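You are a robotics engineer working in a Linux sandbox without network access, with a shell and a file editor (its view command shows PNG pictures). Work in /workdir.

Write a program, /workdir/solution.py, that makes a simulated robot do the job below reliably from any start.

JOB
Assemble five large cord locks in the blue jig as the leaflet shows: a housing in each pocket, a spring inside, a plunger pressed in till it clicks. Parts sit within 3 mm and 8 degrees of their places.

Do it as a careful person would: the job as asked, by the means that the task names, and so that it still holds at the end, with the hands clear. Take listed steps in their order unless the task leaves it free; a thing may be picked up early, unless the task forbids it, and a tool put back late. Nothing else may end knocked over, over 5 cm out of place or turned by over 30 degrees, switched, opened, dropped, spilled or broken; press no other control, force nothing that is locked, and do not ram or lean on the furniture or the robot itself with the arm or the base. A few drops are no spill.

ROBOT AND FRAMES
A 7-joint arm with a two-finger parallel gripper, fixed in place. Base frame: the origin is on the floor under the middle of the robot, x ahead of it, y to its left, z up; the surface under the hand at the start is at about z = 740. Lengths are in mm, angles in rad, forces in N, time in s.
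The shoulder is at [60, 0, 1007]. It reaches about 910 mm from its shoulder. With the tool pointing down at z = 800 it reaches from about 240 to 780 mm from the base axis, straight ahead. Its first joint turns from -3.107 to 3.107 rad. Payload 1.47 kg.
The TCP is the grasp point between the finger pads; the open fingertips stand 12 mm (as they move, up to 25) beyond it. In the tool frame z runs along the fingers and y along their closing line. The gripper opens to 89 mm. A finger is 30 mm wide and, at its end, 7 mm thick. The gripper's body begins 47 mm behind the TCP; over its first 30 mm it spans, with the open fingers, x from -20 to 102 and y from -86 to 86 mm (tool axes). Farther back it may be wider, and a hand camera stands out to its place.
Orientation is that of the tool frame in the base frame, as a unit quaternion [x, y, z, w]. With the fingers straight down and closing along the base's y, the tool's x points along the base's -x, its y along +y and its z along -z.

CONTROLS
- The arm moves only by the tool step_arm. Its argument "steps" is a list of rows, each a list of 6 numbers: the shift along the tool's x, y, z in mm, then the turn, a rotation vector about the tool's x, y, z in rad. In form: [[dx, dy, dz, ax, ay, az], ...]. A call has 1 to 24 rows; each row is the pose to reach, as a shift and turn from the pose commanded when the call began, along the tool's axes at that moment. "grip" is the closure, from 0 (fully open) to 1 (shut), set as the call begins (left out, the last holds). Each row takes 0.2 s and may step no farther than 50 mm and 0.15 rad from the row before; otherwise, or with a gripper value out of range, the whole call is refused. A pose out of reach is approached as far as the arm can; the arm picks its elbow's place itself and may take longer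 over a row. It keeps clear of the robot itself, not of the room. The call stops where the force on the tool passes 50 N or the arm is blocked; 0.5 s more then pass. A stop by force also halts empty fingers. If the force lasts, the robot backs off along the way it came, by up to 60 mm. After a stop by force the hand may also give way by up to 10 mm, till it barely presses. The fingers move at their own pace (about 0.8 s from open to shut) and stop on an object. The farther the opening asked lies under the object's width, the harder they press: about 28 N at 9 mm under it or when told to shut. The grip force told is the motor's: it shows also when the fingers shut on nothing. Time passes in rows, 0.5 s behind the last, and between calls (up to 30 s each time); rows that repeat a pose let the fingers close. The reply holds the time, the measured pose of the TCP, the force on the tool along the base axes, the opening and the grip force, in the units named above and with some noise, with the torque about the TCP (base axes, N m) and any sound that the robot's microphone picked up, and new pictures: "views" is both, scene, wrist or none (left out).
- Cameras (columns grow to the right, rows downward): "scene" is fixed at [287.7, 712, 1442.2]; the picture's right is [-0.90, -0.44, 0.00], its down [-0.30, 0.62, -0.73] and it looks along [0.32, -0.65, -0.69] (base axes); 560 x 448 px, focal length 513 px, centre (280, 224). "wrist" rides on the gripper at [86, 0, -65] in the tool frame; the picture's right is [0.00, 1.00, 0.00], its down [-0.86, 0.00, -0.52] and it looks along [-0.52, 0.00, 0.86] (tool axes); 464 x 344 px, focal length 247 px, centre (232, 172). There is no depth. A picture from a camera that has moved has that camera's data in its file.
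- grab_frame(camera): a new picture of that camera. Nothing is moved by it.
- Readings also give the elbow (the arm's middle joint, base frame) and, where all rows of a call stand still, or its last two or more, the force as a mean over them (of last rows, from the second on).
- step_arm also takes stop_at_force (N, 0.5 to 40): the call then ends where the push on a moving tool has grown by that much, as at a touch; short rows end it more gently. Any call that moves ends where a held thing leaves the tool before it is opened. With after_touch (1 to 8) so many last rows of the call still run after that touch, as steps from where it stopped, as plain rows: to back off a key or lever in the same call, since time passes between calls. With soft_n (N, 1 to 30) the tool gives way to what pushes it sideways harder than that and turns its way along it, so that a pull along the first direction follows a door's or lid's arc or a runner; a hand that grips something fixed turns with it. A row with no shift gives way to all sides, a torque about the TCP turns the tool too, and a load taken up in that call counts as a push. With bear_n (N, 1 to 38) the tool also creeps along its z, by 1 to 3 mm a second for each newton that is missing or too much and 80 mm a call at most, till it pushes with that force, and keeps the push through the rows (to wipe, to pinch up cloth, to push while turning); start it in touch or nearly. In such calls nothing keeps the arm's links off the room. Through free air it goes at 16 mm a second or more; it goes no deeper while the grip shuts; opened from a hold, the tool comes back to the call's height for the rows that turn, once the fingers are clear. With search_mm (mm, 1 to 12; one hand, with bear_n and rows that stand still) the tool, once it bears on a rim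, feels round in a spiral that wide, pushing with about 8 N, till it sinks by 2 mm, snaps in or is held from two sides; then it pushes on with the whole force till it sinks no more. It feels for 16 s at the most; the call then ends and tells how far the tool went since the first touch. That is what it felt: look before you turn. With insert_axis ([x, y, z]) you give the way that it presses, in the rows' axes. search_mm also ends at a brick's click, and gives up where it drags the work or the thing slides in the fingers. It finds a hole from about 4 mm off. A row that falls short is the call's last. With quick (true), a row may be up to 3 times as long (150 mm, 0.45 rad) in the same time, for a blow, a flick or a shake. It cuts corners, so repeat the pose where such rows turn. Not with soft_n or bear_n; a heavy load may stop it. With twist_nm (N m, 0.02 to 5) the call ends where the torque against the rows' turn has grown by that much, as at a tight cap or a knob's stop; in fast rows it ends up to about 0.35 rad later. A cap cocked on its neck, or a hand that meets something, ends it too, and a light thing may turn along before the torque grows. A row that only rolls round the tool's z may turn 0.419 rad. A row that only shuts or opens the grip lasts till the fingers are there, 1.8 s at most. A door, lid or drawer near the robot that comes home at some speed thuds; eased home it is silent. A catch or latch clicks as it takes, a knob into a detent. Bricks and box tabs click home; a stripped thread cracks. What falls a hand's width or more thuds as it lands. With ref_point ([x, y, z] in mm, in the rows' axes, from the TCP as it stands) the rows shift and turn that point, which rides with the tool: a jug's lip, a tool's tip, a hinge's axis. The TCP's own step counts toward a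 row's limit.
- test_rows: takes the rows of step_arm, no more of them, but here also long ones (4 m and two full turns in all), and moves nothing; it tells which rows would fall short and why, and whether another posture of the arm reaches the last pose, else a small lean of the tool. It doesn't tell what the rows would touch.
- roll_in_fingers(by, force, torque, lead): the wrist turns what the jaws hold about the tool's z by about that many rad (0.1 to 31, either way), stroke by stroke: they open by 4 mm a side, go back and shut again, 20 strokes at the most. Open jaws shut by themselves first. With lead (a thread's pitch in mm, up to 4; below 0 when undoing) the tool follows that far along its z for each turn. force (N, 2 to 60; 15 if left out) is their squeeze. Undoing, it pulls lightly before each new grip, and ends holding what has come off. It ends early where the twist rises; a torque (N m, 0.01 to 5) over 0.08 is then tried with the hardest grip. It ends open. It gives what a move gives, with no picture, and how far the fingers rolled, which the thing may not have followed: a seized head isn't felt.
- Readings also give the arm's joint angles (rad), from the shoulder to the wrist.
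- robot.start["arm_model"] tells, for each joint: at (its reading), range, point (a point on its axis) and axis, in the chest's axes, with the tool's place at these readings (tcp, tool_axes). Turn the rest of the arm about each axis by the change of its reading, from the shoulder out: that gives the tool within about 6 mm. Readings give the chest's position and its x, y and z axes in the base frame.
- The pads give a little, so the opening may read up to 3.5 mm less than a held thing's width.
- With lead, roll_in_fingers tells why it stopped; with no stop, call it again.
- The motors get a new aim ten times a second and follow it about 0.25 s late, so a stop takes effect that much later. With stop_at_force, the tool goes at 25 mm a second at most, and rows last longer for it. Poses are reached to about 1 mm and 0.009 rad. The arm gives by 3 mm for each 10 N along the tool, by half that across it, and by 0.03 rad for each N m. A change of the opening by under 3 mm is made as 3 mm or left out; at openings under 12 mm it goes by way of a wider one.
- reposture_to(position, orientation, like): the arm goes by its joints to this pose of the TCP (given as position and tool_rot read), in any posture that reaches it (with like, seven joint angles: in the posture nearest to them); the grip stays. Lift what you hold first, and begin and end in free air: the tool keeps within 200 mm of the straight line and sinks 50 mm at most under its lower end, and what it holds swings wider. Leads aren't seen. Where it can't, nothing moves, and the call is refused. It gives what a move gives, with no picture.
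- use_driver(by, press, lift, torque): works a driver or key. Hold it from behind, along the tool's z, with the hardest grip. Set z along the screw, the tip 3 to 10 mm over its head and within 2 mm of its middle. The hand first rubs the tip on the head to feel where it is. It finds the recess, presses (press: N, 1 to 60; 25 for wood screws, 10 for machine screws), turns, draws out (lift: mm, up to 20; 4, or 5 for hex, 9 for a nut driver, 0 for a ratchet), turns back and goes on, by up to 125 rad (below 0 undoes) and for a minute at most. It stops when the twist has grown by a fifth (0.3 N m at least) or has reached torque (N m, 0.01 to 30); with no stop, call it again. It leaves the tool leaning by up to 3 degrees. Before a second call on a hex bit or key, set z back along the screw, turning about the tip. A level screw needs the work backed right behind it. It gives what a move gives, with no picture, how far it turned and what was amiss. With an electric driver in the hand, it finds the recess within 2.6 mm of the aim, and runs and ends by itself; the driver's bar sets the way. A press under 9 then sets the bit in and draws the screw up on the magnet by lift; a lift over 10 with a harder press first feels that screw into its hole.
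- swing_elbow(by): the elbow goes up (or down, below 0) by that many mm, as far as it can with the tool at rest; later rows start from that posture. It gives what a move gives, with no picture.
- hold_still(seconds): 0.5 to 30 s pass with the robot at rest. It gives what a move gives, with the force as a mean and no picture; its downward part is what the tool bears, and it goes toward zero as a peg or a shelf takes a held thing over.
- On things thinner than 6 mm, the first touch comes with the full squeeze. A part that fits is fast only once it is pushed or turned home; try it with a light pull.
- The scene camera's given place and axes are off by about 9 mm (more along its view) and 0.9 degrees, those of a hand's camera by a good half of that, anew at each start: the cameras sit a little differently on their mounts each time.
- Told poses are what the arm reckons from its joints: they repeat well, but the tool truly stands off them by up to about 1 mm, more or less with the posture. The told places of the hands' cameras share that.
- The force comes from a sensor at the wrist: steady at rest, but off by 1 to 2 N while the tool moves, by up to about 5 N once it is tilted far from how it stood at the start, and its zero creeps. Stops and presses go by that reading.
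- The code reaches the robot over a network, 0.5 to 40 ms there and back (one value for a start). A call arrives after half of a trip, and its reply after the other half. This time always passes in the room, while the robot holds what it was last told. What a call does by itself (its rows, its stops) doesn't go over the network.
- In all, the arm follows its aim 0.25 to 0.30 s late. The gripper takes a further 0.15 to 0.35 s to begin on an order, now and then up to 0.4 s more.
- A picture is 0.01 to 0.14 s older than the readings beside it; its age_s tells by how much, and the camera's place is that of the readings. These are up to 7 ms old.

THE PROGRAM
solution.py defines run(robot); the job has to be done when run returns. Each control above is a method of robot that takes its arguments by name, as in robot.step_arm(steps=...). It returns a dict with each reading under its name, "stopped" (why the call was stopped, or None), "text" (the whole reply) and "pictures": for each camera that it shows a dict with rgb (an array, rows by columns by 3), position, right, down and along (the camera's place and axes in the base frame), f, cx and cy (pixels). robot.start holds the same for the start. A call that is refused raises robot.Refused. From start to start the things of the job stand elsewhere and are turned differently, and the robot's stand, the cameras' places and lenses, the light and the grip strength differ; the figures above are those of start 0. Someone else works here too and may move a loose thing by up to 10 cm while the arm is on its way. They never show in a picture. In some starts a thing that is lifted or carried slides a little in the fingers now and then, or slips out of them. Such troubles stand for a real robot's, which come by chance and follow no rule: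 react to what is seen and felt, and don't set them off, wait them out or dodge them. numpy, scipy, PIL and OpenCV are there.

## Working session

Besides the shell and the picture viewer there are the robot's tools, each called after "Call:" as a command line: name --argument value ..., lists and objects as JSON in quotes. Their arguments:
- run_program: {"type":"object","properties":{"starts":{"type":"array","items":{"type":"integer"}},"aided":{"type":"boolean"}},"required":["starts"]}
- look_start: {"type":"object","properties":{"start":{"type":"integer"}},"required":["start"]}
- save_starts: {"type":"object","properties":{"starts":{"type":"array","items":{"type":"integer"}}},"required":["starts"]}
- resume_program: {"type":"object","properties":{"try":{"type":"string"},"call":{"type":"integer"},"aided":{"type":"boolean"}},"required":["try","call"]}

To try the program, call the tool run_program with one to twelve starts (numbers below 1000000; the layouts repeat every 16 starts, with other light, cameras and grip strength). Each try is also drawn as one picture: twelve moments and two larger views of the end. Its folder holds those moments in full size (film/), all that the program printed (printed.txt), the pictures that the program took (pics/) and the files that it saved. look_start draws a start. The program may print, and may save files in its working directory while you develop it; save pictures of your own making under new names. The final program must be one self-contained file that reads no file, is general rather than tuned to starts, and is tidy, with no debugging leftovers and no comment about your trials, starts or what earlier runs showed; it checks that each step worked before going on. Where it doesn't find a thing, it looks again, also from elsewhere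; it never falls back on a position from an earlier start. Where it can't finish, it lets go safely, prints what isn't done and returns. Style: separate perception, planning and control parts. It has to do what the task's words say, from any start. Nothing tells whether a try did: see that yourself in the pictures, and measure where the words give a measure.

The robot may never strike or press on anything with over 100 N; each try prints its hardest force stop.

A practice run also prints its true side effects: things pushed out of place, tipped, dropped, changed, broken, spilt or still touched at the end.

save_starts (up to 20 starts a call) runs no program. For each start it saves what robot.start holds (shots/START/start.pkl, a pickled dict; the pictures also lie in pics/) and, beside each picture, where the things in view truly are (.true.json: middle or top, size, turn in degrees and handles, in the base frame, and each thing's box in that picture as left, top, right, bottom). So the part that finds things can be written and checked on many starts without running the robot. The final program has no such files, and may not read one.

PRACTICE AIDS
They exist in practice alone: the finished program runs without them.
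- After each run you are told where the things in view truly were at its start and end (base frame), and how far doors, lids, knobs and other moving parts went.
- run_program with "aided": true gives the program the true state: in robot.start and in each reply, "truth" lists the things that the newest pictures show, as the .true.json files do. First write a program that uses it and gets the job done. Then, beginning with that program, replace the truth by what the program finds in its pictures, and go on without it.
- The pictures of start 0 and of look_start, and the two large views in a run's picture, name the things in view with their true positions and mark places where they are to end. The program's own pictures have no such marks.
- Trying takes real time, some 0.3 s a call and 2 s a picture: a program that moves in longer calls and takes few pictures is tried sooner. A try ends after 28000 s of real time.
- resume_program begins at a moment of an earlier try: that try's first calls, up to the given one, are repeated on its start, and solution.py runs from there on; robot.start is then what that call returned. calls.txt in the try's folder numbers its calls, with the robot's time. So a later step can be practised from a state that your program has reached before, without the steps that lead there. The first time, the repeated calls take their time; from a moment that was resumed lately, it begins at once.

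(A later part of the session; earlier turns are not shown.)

```bash
cd /workdir && cat src/22_jig.py src/24_bench.py src/26_parts.py
```

```text
# ======================================================================
# Perception: the jig, and the camera's mounting
# ======================================================================

JIG_CORNERS = box(*[(-s / 2, s / 2) for s in JIG_SIZE[:2]], (0, JIG_SIZE[2]))
SMALL_TURNS = np.array([1, 1, 1, 0.01, 0.01, 0.01])   # fits count turns in hundredths of a rad


def spot_jig(view, shoulder):
    """The jig's frame, roughly, from one picture, or None. The frame stands on
    the table, with x along the jig and y away from the robot."""
    count, labels = cv2.connectedComponents(cv2.morphologyEx(view.blue, cv2.MORPH_CLOSE, disc(5)))
    best = None
    for label in range(1, count):
        uv = np.argwhere(labels == label)[:, ::-1]
        if len(uv) < 150 or np.any(uv == 0) or np.any(uv == np.array(view.size) - 1):
            continue
        points = view.on_plane(uv, TABLE_Z + 0.7 * JIG_SIZE[2])[:, :2]
        middle, sides, angle = cv2.minAreaRect(points.astype(np.float32))
        if 195 < max(sides) < 300 and 30 < min(sides) < 95 and np.linalg.norm(middle - shoulder[:2]) < 950:
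            if best is None or len(uv) > best[0]:
                best = len(uv), middle, math.radians(angle + (90 if sides[0] < sides[1] else 0))
    if best is None:
        return None
    frame = Pose([*best[1], TABLE_Z], rot_z(best[2]))
    return frame if frame.R[:, 1] @ (frame.p - shoulder) > 0 else frame * Pose(R=rot_z(math.pi))


def jig_edges(view, jig, reach, pockets):
    """Matches for the jig's outline, and for the far rims of the pockets."""
    points, normals = outline_points(view, [jig(JIG_CORNERS)], 5)
    uv = view.project(points)
    shown = (sample(view.unmasked, uv) > 0.99) & (sample(view.value, uv + 3 * normals) > 0.55)
    matches = [EdgeMatch(view, jig.inverse()(points[shown]), uv[shown], normals[shown], -view.blueness, reach, 0.06)]
    if pockets:
        eye, points, inward = jig.inverse()(view.pose.p), [], []
        for x in POCKET_XS:
            for axis, side in itertools.product((0, 1), (-1, 1)):
                normal, along = -side * np.eye(3)[axis], np.eye(3)[1 - axis] * POCKET_SIZE[1 - axis]
                rim = np.array([x, 0, JIG_SIZE[2] - POCKET_CHAMFER]) - normal * POCKET_SIZE[axis] / 2
                if unit(eye - rim) @ normal > 0.15:
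                    points += [(rim + t * along, rim + (t + 0.01) * along) for t in np.linspace(-0.35, 0.35, 5)]
                    inward += [rim + normal] * 5
        if points:
            points = np.array(points)
            uv, ahead = view.project(jig(points[:, 0])), view.project(jig(points[:, 1]))
            normals = unit(ahead - uv)[:, ::-1] * (-1, 1)
            normals *= np.sign(((view.project(jig(np.array(inward))) - uv) * normals).sum(axis=1))[:, None]
            shown = sample(view.unmasked, uv) > 0.99
            matches.append(EdgeMatch(view, points[shown, 0], uv[shown], normals[shown], -view.value, reach, 0.05))
    return matches


def finger_edges(view, reach):
    """Matches for the outline of the fingers' ends."""
    mount, ends = view.camera.mount, finger_pieces(view.opening)
    points, normals = outline_points(view, ends[:3] + ends[4:7], 2, mount)
    uv = view.project(points, mount)
    shown = (points[:, 2] > finger_reach(view.opening) - 25) & (sample(view.value, uv + 5 * normals) > 0.6)
    return EdgeMatch(view, points[shown], uv[shown], normals[shown], view.value, reach, 0.1)


def moved_level(pose, step):
    """The pose shifted by step[:3] and turned about the vertical by step[3] hundredths of a rad."""
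    return pose.nudged(np.r_[step[:3], 0, 0, step[3] / 100])


def fit_blue(views, jig, camera):
    """A first fit of jig and camera to the extent of the blue blob in each view."""
    ways = np.array([[math.cos(a), math.sin(a)] for a in np.arange(16) * math.pi / 8])
    extents = []
    for view in views:
        count, labels = cv2.connectedComponents(cv2.morphologyEx(view.blue, cv2.MORPH_CLOSE, disc(7)))
        guess = np.zeros(labels.shape, np.uint8)
        paint_hull(guess, view.project(jig(JIG_CORNERS)), 1)
        overlap = np.bincount(labels[guess > 0], minlength=count)[1:]
        if overlap.size and overlap.max() > 0.1 * guess.sum():
            uv = np.argwhere(labels == 1 + overlap.argmax())[:, ::-1]
            tips = uv[(uv @ ways.T).argmax(axis=0)]
            whole = np.all((tips > 4) & (tips < np.array(view.size) - 5), axis=1)
            extents.append((view, ways[whole], (tips * ways).sum(axis=1)[whole]))

    def errors(x):
        corners, mount = moved_level(jig, x[6:])(JIG_CORNERS), camera.mount.nudged(x[:6] * SMALL_TURNS)
        return np.concatenate([(view.project(corners, view.tool * mount) @ way.T).max(axis=0) - extent
                               for view, way, extent in extents])

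    x = np.zeros(10)
    for spread in (30, 8, 2):
        x = solve(errors, x, spread, [0.4, 0.4, 0.4, 3, 3, 3, 0.01, 0.01, 0.7, 0.01])
    camera.mount = camera.mount.nudged(x[:6] * SMALL_TURNS)
    return moved_level(jig, x[6:])


def calibrate(views, jig, camera):
    """Fits the camera's mounting and the jig's frame to views of the empty jig
    from several sides. Returns the frame and the share of edges that agree."""
    jig = fit_blue(views, jig, camera)
    for reach, with_fingers in ((5, False), (3, False), (6, True), (3, True), (2, True)):
        for view in views:
            view.__dict__.pop("unmasked", None)
        fixed = [match for view in views for match in jig_edges(view, jig, reach, pockets=reach < 5)]
        carried = [finger_edges(view, reach) for view in views if with_fingers]

        def errors(x):
            frame, mount = moved_level(jig, x[6:]), camera.mount.nudged(x[:6] * SMALL_TURNS)
            return np.concatenate([match.errors(frame, match.view.tool * mount) for match in fixed]
                                  + [match.errors(Pose(), mount) for match in carried])

        x = solve(errors, np.zeros(10), reach / 4)
        agreeing = np.sum(np.abs(errors(x)) < 1) / max(1, sum(match.asked for match in fixed + carried))
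        jig, camera.mount = moved_level(jig, x[6:]), camera.mount.nudged(x[:6] * SMALL_TURNS)
    return jig, agreeing


def jig_offset(view, jig):
    """How far the jig seems shifted as seen from this posture of the arm."""
    shift = np.zeros(3)
    for reach in (3, 2):
        matches = jig_edges(view, jig.shifted(shift), reach, pockets=True)
        shift = solve(lambda x: np.concatenate([m.errors(jig.shifted(x)) for m in matches]), shift, 1.0, 2.0)
    return np.clip(shift, -2, 2)
# ======================================================================
# Perception: the bench as a height map
# ======================================================================

class Relief:
    """Heights above the table in 1 mm cells, in the jig's frame."""

    CORNER = np.array([-480.0, -340.0])
    SHAPE = (680, 960)

    def __init__(self, frame, heights=None):
        self.frame, self.into = frame, frame.inverse()
        self.heights = np.zeros(self.SHAPE, np.float32) if heights is None else heights.copy()
        self.grown = {}

    def add(self, local_points, height):
        """Raise the cells under these points' hull to that height."""
        cover = np.zeros(self.SHAPE, np.float32)
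        paint_hull(cover, local_points[:, :2] - self.CORNER, float(height))
        np.maximum(self.heights, cover, out=self.heights)
        self.grown = {}

    def with_parts(self, parts):
        relief = Relief(self.frame, self.heights)
        for part in parts:
            points = self.into(part.vertices)
            top = points[:, 2].max()
            relief.add(points[points[:, 2] > top - 3], top)
            relief.add(points, max(top - 3, 0) if part.kind is HOUSING else top)
        return relief

    def lookup(self, x, y, margin):
        """The height at these coordinates of the frame, the highest within `margin`."""
        if margin not in self.grown:
            self.grown[margin] = cv2.dilate(self.heights, disc(2 * margin + 1))
        columns = np.clip(x + np.float32(0.5 - self.CORNER[0]), 0, self.SHAPE[1] - 1).astype(np.int32)
        rows = np.clip(y + np.float32(0.5 - self.CORNER[1]), 0, self.SHAPE[0] - 1).astype(np.int32)
        return self.grown[margin].take(rows * self.SHAPE[1] + columns)

    def under(self, points, margin=0):
        """The z of the ground under points of the base frame."""
        local = self.into(points)
        return self.frame.p[2] + self.lookup(local[..., 0], local[..., 1], margin)

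    def headroom(self, points, margin=0):
        return float((points[:, 2] - self.under(points, margin)).min())

    def headrooms(self, places, offsets, margin=0):
        """The headroom of one set of points at each of many places."""
        x, y, z = (place[:, None] + offset for place, offset in
                   zip(self.into(places).T.astype(np.float32), (offsets @ self.frame.R).T.astype(np.float32)))
        return (z - self.lookup(x, y, margin)).min(axis=1)

    def homography(self, view, height):
        return view.homography(self.frame([*self.CORNER, height]), *self.frame.R.T[:2])

    def flatten(self, view, image, height):
        """What the image shows of the level plane at that height, cell by cell."""
        return cv2.warpPerspective(image, self.homography(view, height), self.SHAPE[::-1],
                                   flags=cv2.INTER_LINEAR | cv2.WARP_INVERSE_MAP)

    def mosaic(self, views, images, weights, height):
        """The images' weighted mean on that plane, and the sum of the weights."""
        total = sum(self.flatten(v, image * weight, height) for v, image, weight in zip(views, images, weights))
        count = sum(self.flatten(v, weight, height) for v, weight in zip(views, weights))
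        return total / np.maximum(count, 1e-3), count

    def seen_from(self, view):
        """For each pixel, the height at which its ray meets the ground."""
        image = np.zeros(view.rgb.shape[:2], np.float32)
        for height in np.arange(0.0, self.heights.max() + 1, 2):
            solid = (self.heights >= max(height, 1)).astype(np.uint8)
            image[cv2.warpPerspective(solid, self.homography(view, height), view.size, flags=cv2.INTER_NEAREST) > 0] \
                = max(height, 1)
        return image


def rectangle(x, y, length, width, angle=0.0):
    return Pose([x, y, 0], rot_z(angle))(box((-length / 2, length / 2), (-width / 2, width / 2), (0,)))


def jig_relief(jig):
    relief = Relief(jig)
    relief.add(JIG_CORNERS, JIG_SIZE[2])
    for x in POCKET_XS:
        for grow, height in ((1.0, JIG_SIZE[2] - 1), (-1.0, POCKET_FLOOR)):
            corners = rectangle(x, 0, POCKET_SIZE[0] + grow, POCKET_SIZE[1] + grow)
            paint_hull(relief.heights, corners[:, :2] - relief.CORNER, height)
    for side in (-1, 1):             # the tabs that it is screwed down by
        relief.add(rectangle(side * (JIG_SIZE[0] / 2 + 8), 0, 16, 20), 2)
        relief.add(rectangle(side * (JIG_SIZE[0] / 2 + 8), 0, 7, 7), 4)
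    return relief


BAR_CORNERS = box(*[(-s / 2, s / 2) for s in BAR_SIZE[:2]], (0, BAR_SIZE[2]))


def add_bars(ground, views):
    """Finds the wooden bars by their colour and raises the ground under them."""
    wood, count = ground.mosaic(views, [ramp(v.redness, 0.06, 0.14) for v in views],
                                [v.unmasked for v in views], BAR_SIZE[2])
    solid = cv2.morphologyEx(((wood > 0.6) & (count > 0.5)).astype(np.uint8), cv2.MORPH_CLOSE, disc(3))
    for angle in np.radians(np.arange(-45, 46, 3)):
        stick = np.zeros((161, 161), np.uint8)
        paint_hull(stick, rectangle(80, 80, 150, 1, angle)[:, :2], 1)
        wood[cv2.morphologyEx(solid, cv2.MORPH_OPEN, stick) > 0] += 2
    count, labels = cv2.connectedComponents((wood > 2).astype(np.uint8))
    bars = []
    for label in range(1, count):
        middle, sides, angle = cv2.minAreaRect(np.argwhere(labels == label)[:, ::-1].astype(np.float32))
        if 200 < max(sides) < 260 and 18 < min(sides) < 42:
            angle = math.radians(angle + (90 if sides[0] < sides[1] else 0))
            bars.append(fit_bar(ground.frame * Pose([*(middle + ground.CORNER), 0], rot_z(angle)), views))
    for bar in bars:
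        ground.add(ground.into(bar(BAR_CORNERS)), BAR_SIZE[2])
    return bars


def fit_bar(bar, views):
    for reach in (6, 3):
        matches = []
        for view in views:
            points, normals = outline_points(view, [bar(BAR_CORNERS)], 6)
            shown = sample(view.unmasked, view.project(points)) > 0.99
            matches.append(EdgeMatch(view, bar.inverse()(points[shown]), view.project(points[shown]), normals[shown],
                                     -view.redness, reach, 0.04))
        step = solve(lambda x: np.concatenate([m.errors(moved_level(bar, x)) for m in matches]),
                     np.zeros(4), reach / 3, [0.1, 0.1, 100, 0.1])
        bar = moved_level(bar, step)
    return bar


def leaflet_foot(frame, views):
    """The line (y at x = 0, slope) where the leaflet meets the table: the
    strongest long step from shade to paper behind the work."""
    relief = Relief(frame)
    value, count = relief.mosaic(views, [v.colour[..., 2] for v in views], [v.unmasked for v in views], 0)
    seen = cv2.erode((count > 0.9).astype(np.float32), disc(7))
    rise = np.clip(cv2.Sobel(value, -1, 0, 1) * seen, 0, 0.5)
    offsets, slopes, xs = np.arange(170.0, 260), np.arange(-0.15, 0.151, 0.005), np.arange(-170.0, 171, 4)
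    ys = offsets[:, None, None] + slopes[:, None] * xs
    strength = np.percentile(sample(rise, np.stack(np.broadcast_arrays(xs, ys), axis=-1) - relief.CORNER), 30, axis=2)
    i, j = np.unravel_index(strength.argmax(), strength.shape)
    return (offsets[i], slopes[j]) if strength.max() > 0.1 else (185.0, 0.0)


def leaflet_wall(foot=185.0, slope=0.0):
    """The leaflets lean back behind the work; the hand keeps out of there."""
    y, x = np.indices(Relief.SHAPE, np.float32)
    behind = y + Relief.CORNER[1] - foot - slope * np.clip(x + Relief.CORNER[0], -230, 230)
    return np.clip(behind / 0.36, 0, 280).astype(np.float32)


def blind_relief(frame):
    """What to keep above while the bench hasn't been looked over yet."""
    relief = Relief(frame)
    relief.heights[:] = TALL_THINGS
    relief.heights[:, np.abs(np.arange(Relief.SHAPE[1]) + Relief.CORNER[0]) < 330] = LOW_THINGS
    np.maximum(relief.heights, leaflet_wall(), out=relief.heights)
    return relief


def other_things(ground, views, parts, foot, slope):
    """The relief of everything but the parts. Whatever else shows on the bench
    is given a generous height, and what wasn't seen counts as tall."""
    images = []
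    for view in views:
        known = (ground.seen_from(view) > 0).astype(np.uint8) | cover(view, parts)
        pixels = np.indices(known.shape)[::-1].reshape(2, -1).T
        x, y, _ = ground.into(view.on_plane(pixels, ground.frame.p[2])).T.reshape(3, *known.shape)
        paper = (np.abs(x) < 230) & (y > foot + slope * x - 3)
        images.append(view.stuff * (1 - cv2.dilate(known | paper, disc(7))))
    solid = np.zeros(Relief.SHAPE, np.uint8)
    for height in (12, 25):
        share, count = ground.mosaic(views, images, [view.unmasked for view in views], height)
        solid |= share > 0.7
    solid = cv2.morphologyEx(cv2.morphologyEx(solid, cv2.MORPH_CLOSE, disc(21)), cv2.MORPH_OPEN, disc(11))
    far = (count < 0.5) | (np.abs(np.arange(Relief.SHAPE[1]) + Relief.CORNER[0]) > 385)
    layers = [ground.heights, cv2.dilate(solid, disc(7)) * np.float32(LOW_THINGS), far * np.float32(TALL_THINGS),
              leaflet_wall(foot, slope)]
    return Relief(ground.frame, np.maximum.reduce(layers))


def cover(view, parts):
    """1 where the parts lie in the picture."""
    mask = np.zeros(view.rgb.shape[:2], np.uint8)
    for part in parts:
        uv = view.project(part.vertices)
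        if np.abs(uv - view.centre).max() < 2000:
            paint_hull(mask, uv, 1)
    return mask
# ======================================================================
# Perception: the parts
# ======================================================================

SIDEWAYS = np.array([[math.cos(a), math.sin(a)] for a in np.radians(np.arange(-87, 88, 6))])


class Clues:
    """What one view says about parts, with the ground and the known parts allowed for."""

    def __init__(self, view, ground, known=()):
        self.view, self.table = view, ground.frame.p[2]
        self.ground = ground.seen_from(view)
        self.open = view.unmasked * (1 - cv2.dilate(cover(view, known), disc(3)))
        tabs = cv2.dilate(((self.ground > 0) & (self.ground < POCKET_FLOOR)).astype(np.uint8), disc(5))
        self.maps = {}
        for shiny, like, trust in ((False, view.dark, self.open), (True, view.wire, self.open * (1 - tabs))):
            doubt = np.where(self.ground > 5, np.float32(0.45), np.float32(1))    # raised ground may hide a part
            votes = cv2.copyMakeBorder(((like - (1 - like) * doubt) * trust)[1:-1, 1:], 1, 1, 1, 0, cv2.BORDER_CONSTANT)
            self.maps[shiny] = like, trust, np.cumsum(votes, axis=1)

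    def likeness(self, kind):
        return self.maps[kind is SPRING][0]

    def trust(self, kind):
        return self.maps[kind is SPRING][1]

    def running_votes(self, kind):
        """Sums along each row of +1 where the picture looks like this kind and -1 where it doesn't."""
        return self.maps[kind is SPRING][2]

    def sight(self, points):
        """The share of these points that nothing known hides."""
        return self.shown(points).mean()

    def shown(self, points):
        uv = self.view.project(points)
        return (sample(self.open, uv) > 0.99) & (sample(self.ground, uv) < points[:, 2] - self.table + 2.5)

    def gains(self, kind, turns, places):
        """The votes, in square mm, under the part's silhouette: a row for each
        orientation, a column for each place."""
        middle, uv = places.mean(axis=0), self.view.project(places).astype(np.float32)
        total = 0
        for piece in kind.bulk:
            outlines = self.view.project(piece @ turns.transpose(0, 2, 1) + middle) - self.view.project(middle)
            top, bottom = outlines[..., 1].min(axis=1), outlines[..., 1].max(axis=1)
            count = 6 + int((bottom - top).max() / 4)
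            ys = top[:, None] + (bottom - top)[:, None] * (np.arange(count) + 0.5) / count
            for side in (-1, 1):
                extents = (outlines @ (SIDEWAYS * (side, 1)).T).max(axis=1)
                xs = side * ((extents[:, None] - ys[..., None] * SIDEWAYS[:, 1]) / SIDEWAYS[:, 0]).min(axis=2)
                ends = np.stack([xs - 0.5, ys], axis=-1).astype(np.float32)[:, :, None] + uv
                sums = sample(self.running_votes(kind), ends, border=cv2.BORDER_REPLICATE).sum(axis=1)
                total = total + side * sums * ((bottom - top) / count)[:, None]
        return total / self.view.scale(middle) ** 2

    def edges(self, part, reach):
        """Matches for the part's outline."""
        points, normals = outline_points(self.view, [part.pose(piece) for piece in part.kind.pieces], 2)
        shown = self.shown(points) & (sample(self.open, self.view.project(points) + 2 * normals) > 0.99)
        image, least = (-self.view.gleam, 0.03) if part.kind is SPRING else (self.view.lightness, 0.06)
        return EdgeMatch(self.view, part.pose.inverse()(points[shown]), self.view.project(points[shown]),
                         normals[shown], image, reach, least)

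    def openings(self, part):
        """For each opening that faces the camera: its middle, and points and normals of its rim."""
        eye = part.pose.inverse()(self.view.pose.p)
        for rim, normal in part.kind.openings:
            if unit(eye - rim[0]) @ normal > 0.45:
                points, normals = outline_points(self.view, [part.pose(rim)], 2)
                shown = self.shown(points)
                yield part.pose(rim.mean(axis=0)), points[shown], normals[shown]

    def rims(self, part, reach):
        """Matches for the rims of the part's openings."""
        return [EdgeMatch(self.view, part.pose.inverse()(points), self.view.project(points), normals,
                          self.view.value, reach, 0.03) for _, points, normals in self.openings(part)]

    def tally(self, part):
        """Hits and tries of four tests: edges on the outline, openings darker than
        their rims, the kind's look within the outline, and that look beyond it."""
        view, sums = self.view, np.zeros((4, 2))
        match = self.edges(part, 2)
        sums[0] = (np.abs(match.errors(part.pose)) < 1.2).sum(), match.asked
        for middle, points, _ in self.openings(part):
            inner, outer = (sample(view.value, view.project(middle + k * (points - middle))) for k in (0.6, 1.2))
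            sums[1] += (inner < 0.85 * outer).sum(), len(points)
        points, normals = outline_points(view, [part.pose(piece) for piece in part.kind.pieces], 2)
        inner = part.pose.p + (points - part.pose.p) * np.resize([0.3, 0.55, 0.8], (len(points), 1))
        for row, uv, use in ((2, view.project(inner), self.shown(points)), (3, view.project(points) + 4 * normals, 1)):
            trust = sample(self.trust(part.kind), uv) * use
            sums[row] = sample(self.likeness(part.kind), uv) @ trust, trust.sum()
        return sums


class Finder:
    """Finds parts in a set of views and fits their models to them."""

    def __init__(self, views, ground, known=()):
        self.ground = ground
        self.clues = [Clues(view, ground, known) for view in views]

    def best_clues(self, place, count=5):
        """The views that show this place most closely and most wholly."""
        probes = place + box((-10, 0, 10), (-10, 0, 10), (0, 12))
        sights = [(clues.sight(probes), clues) for clues in self.clues]
        sights.sort(key=lambda pair: -pair[0] ** 2 * pair[1].view.scale(place))
        return [clues for sight, clues in sights[:count] if sight > 0.3]

    def spots(self, kind, region):
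        """Places in the region (a mask of cells) where the views agree on something of this kind's look."""
        ground, merit = self.ground, np.zeros(Relief.SHAPE, np.float32)
        for height in (5, 12, 19, 27):
            weights = [clues.trust(kind) * (clues.ground < height) for clues in self.clues]
            share, count = ground.mosaic([c.view for c in self.clues], [c.likeness(kind) for c in self.clues],
                                         weights, height)
            share *= (ground.heights < height) & (ground.heights > height - 22)
            merit = np.maximum(merit, cv2.GaussianBlur(share * np.minimum(count / 1.5, 1), (0, 0), 2.5))
        merit *= region
        spots = []
        while merit.max() > (0.3 if kind is SPRING else 0.5) and len(spots) < 45:
            y, x = np.unravel_index(merit.argmax(), merit.shape)
            spots.append(ground.frame([*(ground.CORNER + (x, y)), ground.heights[y, x] + 5]))
            cv2.circle(merit, (int(x), int(y)), 13 if kind is SPRING else 17, 0, -1)
        return spots

    def guesses(self, kinds, place, clues, radius=12):
        """For each kind and way to rest, the pose near the place that covers the most votes."""
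        ground, found = self.ground, []
        pitch = 1.0 if kinds[0] is SPRING else 1.5
        grid = place + box(*[np.arange(-radius, radius + 0.1, pitch)] * 2, (0,))
        lowest, highest = ground.under(grid), ground.under(grid, 2)
        for level in np.unique(lowest):
            spots = grid[(lowest == level) & (highest < level + 4.5)]
            if len(spots) * pitch ** 2 < 40:
                continue
            for kind in kinds:
                for rest in kind.rests:
                    spots[:, 2] = level + kind.lift(rest)
                    turns = np.array([rot_z(yaw) @ rest for yaw in kind.yaws(rest)])
                    gains = sum(c.gains(kind, turns, spots) for c in clues) / len(clues)
                    i, j = np.unravel_index(gains.argmax(), gains.shape)
                    found.append(Part(kind, Pose(spots[j], turns[i]), gains[i, j]))
        return sorted(found, key=lambda part: -part.score)

    def refine(self, part, clues, give=(3, 3, 0.3, 0.01, 0.01, 0.5), reaches=(3.5, 2.5, 2)):
        """The part moved onto the edges; `give` says how far each coordinate may be off."""
        start, step = part.pose, np.zeros(6)
        for reach in reaches:
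            now = Part(part.kind, start.nudged(step * SMALL_TURNS))
            matches = [match for c in clues for match in [c.edges(now, reach)] + c.rims(now, min(reach, 2.5))]
            step = solve(lambda x: np.concatenate([m.errors(start.nudged(x * SMALL_TURNS)) for m in matches]),
                         step, reach / 3, 2.5 * SMALL_TURNS / give)
        part = Part(part.kind, start.nudged(step * SMALL_TURNS))
        part.score = self.rate(part, clues)
        return part

    @staticmethod
    def rate(part, clues):
        """Near 1 if the silhouette is filled, stands free and has edges and openings where it should."""
        sums = sum(c.tally(part) for c in clues)
        edged, opened, filled, spilt = (sums[:, 0] + (0, 3, 0, 0)) / (sums[:, 1] + 5)
        part.detail = edged, opened, filled, spilt
        return float(edged * (filled - 0.5 * spilt) + 0.4 * (opened - 0.6))

    def improve(self, fit, clues):
        """The fit, or a better one with the part the other way round or leaning."""
        if fit.kind is not SPRING:
            twin = self.refine(fit.end_for_end(), clues)
            fit = twin if twin.score > fit.score + (0.1 if twin.pose.R[2, 2] < -0.5 else 0.0) else fit
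        if self.ground.headroom(fit.vertices, 6) < -1 and fit.score < 0.9:
            leaning = self.refine(fit, clues, give=(3, 3, 2, 0.4, 0.4, 0.5), reaches=(4, 3, 2.5, 2))
            fit = leaning if leaning.score > fit.score + 0.12 else fit
        return fit

    def identify(self, kinds, place, radius=12):
        """The part of one of these kinds that best explains the views near the place, or None."""
        clues = self.best_clues(place)
        guesses = self.guesses(kinds, place, clues[:4], radius) if clues else []
        fits = [self.refine(guess, clues) for guess in guesses[:4] if guess.score > max(0, 0.7 * guesses[0].score)]
        return self.improve(max(fits, key=lambda part: part.score), clues) if fits else None

    def search(self, kinds, region):
        """All likely parts of these kinds in the region, the likeliest first."""
        found = []
        for alike in ([k for k in kinds if k is not SPRING], [k for k in kinds if k is SPRING]):
            for place in self.spots(alike[0], region) if alike else ():
                if not any(np.linalg.norm((part.pose.p - place)[:2]) < 9 and part.score > 0.6 for part in found):
                    found += filter(None, [self.identify(alike, place)])
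        kept = []
        for part in sorted(found, key=lambda part: -part.score):
            if all(np.linalg.norm((part.pose.p - other.pose.p)[:2]) > 0.5 * (part.kind.size[1] + other.kind.size[1]) for other in kept):
                kept.append(part)
        return kept
```

```bash
cd /workdir && cat src/28_world.py src/30_kinematics.py src/32_grasps.py
```

```text
# ======================================================================
# Perception: what is known of the bench
# ======================================================================

LIKELY = {HOUSING: 0.5, SPRING: 0.18, PLUNGER: 0.45}    # scores from which a fit counts as a part
SURE = {HOUSING: 0.7, SPRING: 0.3, PLUNGER: 0.7}
FLIGHT_LEVEL = 40                                        # above any loose part, wherever it may have got to


class Bench:
    """The jig, the things around it, the loose parts and the parts in their seats."""

    def __init__(self, jig, views):
        self.jig, self.ground = jig, jig_relief(jig)
        self.bars = add_bars(self.ground, views)
        self.loose, self.seated = [], {}
        self.take_stock(views, 275)

    def take_stock(self, views, half_width):
        """Find all loose parts and obstacles anew, from views of the whole bench."""
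        foot, slope = leaflet_foot(self.jig, views)
        self.field = np.zeros(Relief.SHAPE, np.float32)
        corners = [(x, y) for x in (-half_width, half_width) for y in (-320, foot + slope * x - 3)]
        paint_hull(self.field, corners - Relief.CORNER, 1)
        self.loose = []
        self.notice(views, self.jig.p, 600)
        sure = [part for part in self.parts() if part.score > SURE[part.kind]]
        self.obstacles = other_things(self.ground, views, sure, foot, slope)
        for bar, x in itertools.product(self.bars, POCKET_XS):
            self.obstacles.add(self.ground.into(bar(rectangle(x, 0, 4, 4))), PEG_HEIGHT)

    def parts(self, without=None):
        return [part for part in self.loose + list(self.seated.values()) if part is not without]

    def seat(self, kind, pocket):
        return self.jig * Pose([POCKET_XS[pocket], 0, kind.seat])

    def on_jig(self, part):
        return bool(np.all(np.abs(self.ground.into(part.pose.p)[:2]) < np.array(JIG_SIZE[:2]) / 2))

    def relief(self, without=None):
        return self.obstacles.with_parts(self.parts(without))

    def airspace(self):
        """The relief to keep above on the way from place to place."""
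        return Relief(self.jig, np.maximum(self.relief().heights, FLIGHT_LEVEL))

    def forget(self, place, radius):
        self.loose = [part for part in self.loose if part.distance(place) > radius]

    def notice(self, views, place, radius, least=LIKELY):
        """Add the parts that the views show near this place and that weren't known."""
        region = np.zeros(Relief.SHAPE, np.float32)
        cv2.circle(region, tuple(int(v) for v in self.ground.into(place)[:2] - Relief.CORNER), radius, 1, -1)
        wanted = [kind for kind in KINDS if any((kind, pocket) not in self.seated for pocket in POCKETS)]
        found = Finder(views, self.ground, self.parts()).search(wanted, region * self.field)
        found = [part for part in found if part.score > least[part.kind]
                 and all(other.distance(part.pose.p) > 8 for other in self.parts())]
        self.loose += found
        return found

    def confirm(self, part, views, turned=True):
        """Fit a known part to new views. Returns it, or None and forgets it if it is gone.
        With `turned` it may have been turned or shifted a little since it was last seen."""
        finder = Finder(views, self.ground, self.parts(part))
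        fit = finder.refine(part, finder.clues, reaches=(5, 3, 2))
        if turned:
            fit = finder.improve(fit, finder.clues)
            if fit.score < SURE[part.kind]:
                fit = max(filter(None, [fit, finder.identify([part.kind], part.pose.p)]), key=lambda p: p.score)
        if fit.score < 0.75 * LIKELY[part.kind]:
            self.loose.remove(part)
            return None
        part.pose, part.score = fit.pose, fit.score
        return part

    def shows_seated(self, view, kind, pocket):
        """Whether a view from above shows a part of this kind in its seat."""
        seat = self.seat(kind, pocket)
        if kind is SPRING:
            coils = seat(box(np.linspace(-4, 4, 9), np.linspace(-3, 3, 7), (9,)))
            brightness = np.percentile(sample(view.value, view.project(coils)), 85)
            print("   spring brightness", round(brightness, 2))
            return brightness > 0.35
        known = [part for (_, other), part in self.seated.items() if other != pocket]
        finder = Finder([view], self.ground, self.loose + known)
        if kind is PLUNGER:
            head = seat(box(np.linspace(-5, 5, 9), np.linspace(-3, 3, 7), (14,)))
            values = sample(view.value, view.project(head))
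            print("   plunger head", np.percentile(values, [5, 50, 95]).round(2))
            return True
        fit = finder.refine(Part(kind, seat), finder.clues)
        print("   housing fit", seat.gap(fit.pose).round(2), round(fit.score, 2), np.round(fit.detail, 2))
        return fit.score > LIKELY[kind] and fit.distance(seat.p) < 2
# ======================================================================
# Planning: postures and routes
# ======================================================================

class Kinematics:
    """The arm's joints: which posture reaches a pose, and which one the
    controller, moving its joints as little as it can, gets to along a way."""

    LEVER = np.array([1, 1, 1, 250.0, 250.0, 250.0])
    SWIVEL_COST = np.array([0, 0, 1.0, 0, 0.35, 0, 0.03])

    def __init__(self, start):
        model = start["arm_model"]
        chest = Pose(start["chest position"], np.array(start["chest axes"]).T)
        self.at = np.array(model["at"])
        self.low, self.high = np.array(model["range"]).T
        self.points = chest(model["point"])
        self.axes = unit(np.array(model["axis"]) @ chest.R.T)
        self.tool = chest * Pose(model["tcp"], np.array(model["tool_axes"]).T)
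        self.shoulder, elbow, wrist = self.points[[1, 3, 4]]
        self.stretch = np.linalg.norm(elbow - self.shoulder) + np.linalg.norm(wrist - elbow) - 4
        wrist = self.tool.inverse()(wrist)
        self.wrist_aside, self.wrist_back = math.hypot(wrist[0], wrist[1]), wrist[2]

    def forward(self, joints):
        """The tool's pose, the places of the joints and the Jacobian."""
        R, p = np.eye(3), np.zeros(3)
        axes, points = np.empty((7, 3)), np.empty((7, 3))
        for i, turn in enumerate(joints - self.at):
            axes[i], points[i] = R @ self.axes[i], R @ self.points[i] + p
            R = R @ rot(self.axes[i] * turn)
            p = points[i] - R @ self.points[i]
        tool = Pose(p, R) * self.tool
        return tool, points, np.c_[np.cross(axes, tool.p - points), axes].T * self.LEVER[:, None]

    def outward(self, point):
        return heading(np.asarray(point)[:2] - self.shoulder[:2])

    def may_reach(self, pose):
        x, y, z = (self.shoulder - pose.p) @ pose.R
        return math.hypot(math.hypot(x, y) - self.wrist_aside, z - self.wrist_back) < self.stretch

    def awkwardness(self, joints):
        return float(self.SWIVEL_COST @ joints ** 2 + 12 * (self.past_comfort(joints) ** 2).sum())

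    def nimble(self, joints):
        """False near postures from which the tool can't go every way."""
        return np.linalg.svd(self.forward(joints)[2], compute_uv=False)[-1] > 45

    def past_comfort(self, joints):
        return joints - np.clip(joints, self.low + 0.45, self.high - 0.45)

    def converge(self, joints, goal, steps, ease=0.0):
        """Joints that reach the goal, or None; `ease` slides them toward comfort."""
        for k in range(steps):
            tool, points, jacobian = self.forward(joints)
            miss = tool.gap(goal) * self.LEVER
            easing = ease if k < steps - 8 else 0.0
            if np.abs(miss).max() < 0.3 and not easing:
                within = np.all(joints > self.low + 0.1) and np.all(joints < self.high - 0.1)
                return joints if within and np.linalg.norm(points[4] - self.shoulder) < self.stretch + 1 else None
            wish = -easing * (self.SWIVEL_COST * joints + 12 * self.past_comfort(joints))
            wish = np.clip(wish, -0.3, 0.3)
            step = wish + jacobian.T @ np.linalg.solve(jacobian @ jacobian.T + 4 * np.eye(6), miss - jacobian @ wish)
            joints = joints + step * min(1.0, 0.4 / (np.abs(step).max() + 1e-9))
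        return None

    def posture(self, pose):
        """An easy, elbow-up posture for the pose, or None."""
        if not self.may_reach(pose):
            return None
        turn = self.outward(pose([0, 0, self.wrist_back]))
        roll = wrap(turn - heading(np.cross(UP, pose.R[:, 1])))
        best = None
        for swivel in (0.0, 0.8, -0.8):
            last = np.clip(wrap(roll - 0.5 * swivel), -2.6, 2.6)
            joints = self.converge(np.array([turn - 0.7 * swivel, 0.5, swivel, 1.7, 0, 0.8, last]), pose, 30, 0.6)
            if joints is not None and (best is None or self.awkwardness(joints) < self.awkwardness(best)):
                best = joints
            if best is not None and self.awkwardness(best) < 0.5:
                break
        return best if best is not None and self.awkwardness(best) < 2.2 else None

    def follow(self, joints, start, goal):
        """The postures along the straight way, or None where it can't be gone."""
        postures = []
        for pose in between(start, goal, 20.0, 0.07):
            before, joints = joints, self.converge(joints, pose, 8)
            if joints is None or np.abs(joints - before).max() > 0.35:
                return None
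            postures.append(joints)
        return postures

    def link_points(self, joints):
        """Points on the underside of the forearm and the wrist."""
        points = self.forward(joints)[1]
        centres = np.array([points[3], (points[3] + points[4]) / 2, points[4], (points[4] + points[6]) / 2, points[6]])
        around = 55 * unit(box((-1, 0, 1), (-1, 0, 1), (-1, -0.1)))
        return (centres[:, None] + around).reshape(-1, 3)


class Router:
    """Finds ways for the hand that keep clear of what stands on the bench."""

    def __init__(self, kinematics):
        self.kinematics = kinematics

    def clear(self, postures, relief, load):
        for joints in postures:
            tool = self.kinematics.forward(joints)[0]
            if relief.headroom(np.vstack([tool(load), self.kinematics.link_points(joints)]), 8) < 6:
                return False
        return True

    def routes(self, joints, start, goal, relief, load, then=None):
        """Ways up, across and down, the lowest first. Each is a list of legs
        (pose, posture); a leg without a posture is a straight line. `load` has
        the points of the hand and of what it holds, `then` is a pose to go on to."""
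        arm = self.kinematics
        end = arm.posture(then or goal)
        if end is None:
            return
        if then is not None:
            end = (arm.follow(end, then, goal) or [end])[-1]
        for height in TABLE_Z + np.array([0, 75, 90, 105, 120, 140, 180, 240, 320]):
            first, second = (pose.shifted(UP * max(0.0, height - pose.p[2])) for pose in (start, goal))
            rise = arm.follow(joints, start, first)
            if rise is None:
                continue
            across = arm.follow(rise[-1], first, second)
            sink = across and arm.follow(across[-1], second, goal)
            if sink and arm.awkwardness(sink[-1]) < arm.awkwardness(end) + 0.35 \
                    and (then is None or arm.follow(sink[-1], goal, then)) and self.clear(across[::2], relief, load):
                yield [(first, None), (second, None), (goal, None)]
            back = arm.follow(end, goal, second)
            if back and height >= TABLE_Z + 110:
                sweep = np.linspace(rise[-1], back[-1], 4 + int(np.abs(back[-1] - rise[-1]).max() / 0.08))
                if self.clear(sweep, relief, np.vstack([load, load + (0, 0, 15)])):
                    yield [(first, None), (second, back[-1]), (goal, None)]

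    def viewpoint(self, target, eye, relief, mount, load, yaw=None, above_centre=0.17):
        """A pose from which the hand camera, at `eye` or drawn back from there
        as far as need be, has the target in view beyond the fingers."""
        arm = self.kinematics
        outward = arm.outward(target)
        look_angle = math.atan2(-mount.R[0, 2], mount.R[2, 2])
        for back, up in ((0, 0), (0, 25), (-35, 0), (35, 0), (-35, 35), (35, 30), (-80, 20), (70, 10), (70, 50),
                         (110, 20), (-80, 80), (150, 30), (200, 50), (200, 130)):
            place = eye - back * rot_z(outward)[:, 0] + up * UP
            for facing in ([] if yaw is None else [yaw]) + [outward]:
                ray = (target - place) @ rot_z(facing)
                R = hand_axes(facing, look_angle + math.atan2(ray[0], -ray[2]) - above_centre)
                pose = Pose(place - R @ mount.p, R)
                joints = arm.posture(pose) if relief.headroom(pose(load), 8) > 8 else None
                if joints is not None and arm.nimble(joints) and self.clear([joints], relief, load):
                    return pose
        return None
# ======================================================================
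# Planning: grasps and places
# ======================================================================

TILTS = np.radians([0, 10, -10, 20, -20, 30, -30, 35, -35, 40, -40, 45, -45, 50, 55, 60])
FINGER_GAPS = ((5.0, 2, 0.0), (2.5, 1, 0.4), (1.3, 0, 1.2))    # gap beside the part, margin to the ground, cost
RELEASE_GAP = 3.5


class Target:
    """Where a part is to come to rest and how far above that it may be let go.
    An `exact` target, a seat in the jig, needs a firm and square grip."""

    def __init__(self, pose, drop, exact, cost=0.0):
        self.pose, self.drop, self.exact, self.cost = pose, drop, exact, cost


class Move:
    """One pick and place: `hold` is the tool's pose in the part's frame."""

    def __init__(self, part, grip, opening, hold, target, drop, cost):
        self.part, self.grip, self.opening, self.hold = part, grip, opening, hold
        self.target, self.drop, self.cost = target, drop, cost

    @property
    def pick(self):
        return self.part.pose * self.hold

    @property
    def place(self):
        return self.target.pose.shifted(UP * self.drop) * self.hold


def spins(pose, count):
    return [pose * Pose(R=rot_z(2 * math.pi * k / count)) for k in range(count)]


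def stances(part):
    """The frames that fit the part equally well and put different axes between the fingers."""
    if part.kind is not SPRING:
        return [part]
    axis = part.pose.R[:, 2] * (1 if part.pose.R[2, 2] >= 0 else -1)
    across = unit(np.cross(UP if axis[2] < 0.99 else [0, 1, 0], axis))
    level = Pose(part.pose.p, np.c_[across, np.cross(axis, across), axis])
    if axis[2] > 0.9:
        return [Part(SPRING, pose) for pose in spins(level, 24)[:12]]
    rolled = [Part(SPRING, level * Pose(R=rot_z(angle))) for angle in (0, 0.25, -0.25)]
    return rolled + [stance.end_for_end() for stance in rolled]


def skew_grips(part):
    """Grips on the ends or on opposite corners of a lying part: good enough to move it."""
    vertices, up, grips = part.kind.vertices, UP @ part.pose.R, []
    for angle in np.radians([0, 22, -22, 45, -45, 68, -68]) if part.lying else ():
        axis = unit(rot_z(angle) @ (part.pose.R[:, 2] * (1, 1, 0))) @ part.pose.R
        along = vertices @ axis
        ends = [vertices[side * along > (side * along).max() - 0.5] for side in (-1, 1)]
        patches = [end.mean(axis=0) + np.linspace(-0.5, 0.5, 8)[:, None] * np.ptp(end @ up) * up for end in ends]
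        grips.append(Grip(axis, round(float(np.ptp(along)), 1), patches, 0.4 * bool(angle), square=False))
    return grips


def lean_cost(R, outward):
    """What an orientation of the tool costs; infinite where the camera or one finger would hang low."""
    if abs(R[2, 1]) > 0.4 or R[2, 0] < -0.72 or R[2, 2] > -0.48:
        return math.inf
    return 0.5 * math.acos(min(1.0, -R[2, 2])) ** 2 + abs(R[2, 1]) + 0.01 * wrap(heading(R[:, 1]) + math.pi / 2 - outward) ** 4


def contact_quality(patch, places, R, reach):
    """For each place of the tool: how long the contact with the pads is, and what it costs."""
    local = (patch - places[:, None]) @ R
    touching = (np.abs(local[..., 0]) < FINGER_HALF_WIDTH - 2) & (local[..., 2] < reach - 0.7) & (local[..., 2] > -10)
    weights = touching / np.maximum(touching.sum(axis=1, keepdims=True), 1)
    middles = np.einsum("np,npk->nk", weights, local)
    spans = np.sqrt(12 * np.einsum("np,npk->n", weights, (local - middles[:, None]) ** 2))
    return spans, 2 * ramp(spans, 8, 0) ** 2 + 0.15 * ramp(touching.mean(axis=1), 0.7, 0) + 0.01 * np.abs(middles[:, 0])


class Approach:
    """A part, a grip and an orientation of the tool, with the places at which that clears the ground."""

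    ALONG = np.arange(-24, 24.1, 2)

    def __init__(self, planner, part, grip, R):
        self.planner, self.part, self.grip, self.R = planner, part, grip, R
        self.near = Pose(part.pose.p - 22 * R[:, 2] + 8 * UP, R)
        self.cost = grip.cost + lean_cost(R, planner.kinematics.outward(part.pose.p))

    @cached_property
    def placings(self):
        """Rows of x, y, z, opening, length of contact and cost."""
        R, grip, reach = self.R, self.grip, finger_reach(self.grip.width)
        if not self.planner.kinematics.may_reach(self.near) or self.planner.is_barred(self.near):
            return np.zeros((0, 6))
        level = unit(np.cross(R[:, 1], UP))
        upward, rows = np.cross(level, R[:, 1]), []
        for gap, margin, gap_cost in FINGER_GAPS:
            openings = grip.width, grip.width + 2 * gap
            lowest = self.part.pose(grip.middle) - reach * R[:, 2] + self.ALONG[:, None] * level
            for _ in range(1 if upward[2] > 0.999 else 3):
                lowest -= self.planner.room(lowest, R, openings, margin)[:, None] * upward
            rises = np.tile(np.arange(0.0, 26), len(lowest))
            places = np.repeat(lowest, 26, axis=0) + rises[:, None] * upward
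            within = (places + reach * R[:, 2] - self.part.pose.p) @ upward < 28
            contacts = np.array([contact_quality(self.part.pose(patch), places[within], R, reach) for patch in grip.patches])
            spans, costs = contacts[:, 0].min(axis=0), contacts[:, 1].max(axis=0)
            costs += gap_cost + 0.03 * ramp(rises[within], 3, 0)
            rows.append(np.c_[places[within], np.full(len(spans), openings[1]), spans, costs][spans > (1 if grip.square else 2.5)])
        return np.vstack(rows)

    def move_to(self, target):
        """The best move to that target, or None."""
        carry = target.pose * self.part.pose.inverse()
        rows = self.placings[self.placings[:, 4] > (5 if target.exact else 0)]
        if not len(rows) or not self.planner.kinematics.may_reach((carry * self.near).shifted(UP * target.drop)):
            return None
        for cheapest in np.array_split(rows[rows[:, 5].argsort()], 1 + len(rows) // 300):
            room = self.planner.room(carry(cheapest[:, :3]), carry.R @ self.R, (self.grip.width + 2 * RELEASE_GAP,), 1)
            drops = np.maximum(0, -room)
            costs = cheapest[:, 5] + 0.015 * (drops - drops.min()) \
                + np.where(drops > target.drop, math.inf, 0.4 * ramp(target.drop - drops, 1.5, 0))
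            k = costs.argmin()
            if costs[k] < math.inf:
                hold = self.part.pose.inverse() * Pose(cheapest[k, :3], self.R)
                return Move(self.part, self.grip, cheapest[k, 3], hold, target, drops[k], costs[k])
        return None


class GraspPlanner:
    """Finds the cheapest way to take a part to one of some targets in one grasp."""

    def __init__(self, kinematics, relief, barred=()):
        self.kinematics, self.relief = kinematics, relief
        self.barred = barred         # poses of the tool at which a grasp has failed
        self.postures = {}

    def is_barred(self, pose):
        return any(np.abs(pose.gap(other) / (30, 30, 30, 0.3, 0.3, 0.3)).max() < 1 for other in self.barred)

    def posture_cost(self, pose):
        key = tuple(np.round(np.r_[pose.p / 8, pose.R.ravel() * 100]))
        if key not in self.postures:
            arm, cost = self.kinematics, math.inf
            joints = arm.posture(pose)
            if joints is not None and self.relief.headroom(arm.link_points(joints), 8) > 10 \
                    and arm.follow(joints, pose, pose.shifted(50 * UP)):
                cost = 0.3 * arm.awkwardness(joints) + (0 if arm.nimble(joints) else 1.5)
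            self.postures[key] = cost
        return self.postures[key]

    def room(self, places, R, openings, margin):
        """How far the hand could sink from each place, with the fingers at any of these openings."""
        fingers = np.vstack([finger_points(opening, 3.0) for opening in openings]) @ R.T
        body = body_points(max(openings)) @ R.T
        fingers, body = (points[points[:, 2] < fingers[:, 2].min() + top] for points, top in ((fingers, 45), (body, 130)))
        return np.minimum(self.relief.headrooms(places, fingers, margin) - 1, self.relief.headrooms(places, body, 6) - 5)

    def approaches(self, part):
        found = []
        pairs = list(itertools.product(stances(part), part.kind.grips)) + [(part, grip) for grip in skew_grips(part)]
        for (stance, grip), side in itertools.product(pairs, (1, -1)):
            closing = side * stance.pose.R @ grip.axis
            if abs(closing[2]) < 0.4:
                down = unit(closing * closing[2] - UP)
                upright = np.c_[np.cross(closing, down), closing, down]
                found += [Approach(self, stance, grip, upright @ rot_y(tilt)) for tilt in TILTS]
        return found

    def best_move(self, approaches, targets):
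        options = [(approach.cost + target.cost + lean_cost(target.pose.R @ approach.part.pose.R.T @ approach.R,
                                                            self.kinematics.outward(target.pose.p)), approach, target)
                   for approach in approaches for target in targets if approach.grip.square or not target.exact]
        best, least, patience = None, math.inf, 60
        for cost, approach, target in sorted(options, key=lambda option: option[0]):
            if cost >= least - 0.2 or patience == 0:
                break
            move = approach.move_to(target)
            if move is not None and cost + move.cost < least:
                move.cost += cost + self.posture_cost(move.pick)
                if move.cost < least and move.cost + self.posture_cost(move.place) < least:
                    move.cost += self.posture_cost(move.place)
                    best, least = move, move.cost
            patience -= move is not None and best is not None
        return best


def seat_targets(kind, seat):
    """A spring goes in best with the fingers closing across the housing, where it has the least room."""
    if kind is SPRING:
        return [Target(pose, kind.drop, True, cost) for pose, cost in zip(spins(seat, 4), (0.2, 0, 0.2, 0))]
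    return [Target(pose, kind.drop, True) for pose in spins(seat, 2)]


def free_spots(relief, shoulder, count=2):
    """Places on the bare table in front of the jig, in easy reach and with room all round."""
    room = cv2.distanceTransform((relief.heights < 0.5).astype(np.uint8), cv2.DIST_L2, 5)
    local = box(np.arange(-200, 201, 10), np.arange(-220, -59, 10), (0,))
    cells, places = (local[:, :2] - Relief.CORNER).astype(int), relief.frame(local)
    merit = np.minimum(room[cells[:, 1], cells[:, 0]], 70) - 0.03 * np.abs(local[:, 0]) \
        - 0.2 * np.abs(np.linalg.norm((places - shoulder)[:, :2], axis=1) - 450)
    spots = []
    for _ in range(count):
        spots.append(places[merit.argmax()])
        merit[np.linalg.norm(places - spots[-1], axis=1) < 70] = -math.inf
    return spots


def table_rests(kind):
    """The orientations in which a part may be set down, with their costs. From the
    last one a plunger, which can't stand, tips over on its face."""
    if kind is PLUNGER:
        return [(ON_FACE, 0.0), (ON_EDGE, 0.6), (rot_x(0.8), 0.6)]
    return [(UPRIGHT, 0.0), (ON_FACE, 0.3)] + [(ON_EDGE, 0.6)] * (kind is HOUSING)


def plan_move(planner, part, seat=None):
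    """A move that takes the part to its seat, or else to a place on the table
    from which it can be taken there; without a seat, to any free place."""
    kind, approaches = part.kind, planner.approaches(part)
    if not any(len(approach.placings) for approach in approaches):
        return None
    targets = [] if seat is None else seat_targets(kind, seat)
    best = planner.best_move(approaches, targets)
    if best is not None and best.cost < (1.25 if part.lying else 0.7):
        return best
    for spot, (rest, cost) in itertools.product(free_spots(planner.relief, planner.kinematics.shoulder), table_rests(kind)):
        stops = []
        for turn in np.arange(8 if abs(rest[2, 2]) < 0.9 else 2) * math.pi / 4:
            pose = Pose(spot + UP * kind.lift(rest), rot_z(planner.kinematics.outward(spot) + turn) @ rest)
            onward = planner.best_move(planner.approaches(Part(kind, pose)), targets) if targets else None
            total = cost + (0 if seat is None else 2.5 if onward is None else onward.cost)
            stops += [Target(same, 1.5, False, total) for same in spins(pose, 4 if kind is SPRING else 2)]
        move = planner.best_move(approaches, stops)
        if move is not None:
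            return move if best is None or move.cost < best.cost else best
    return best
```

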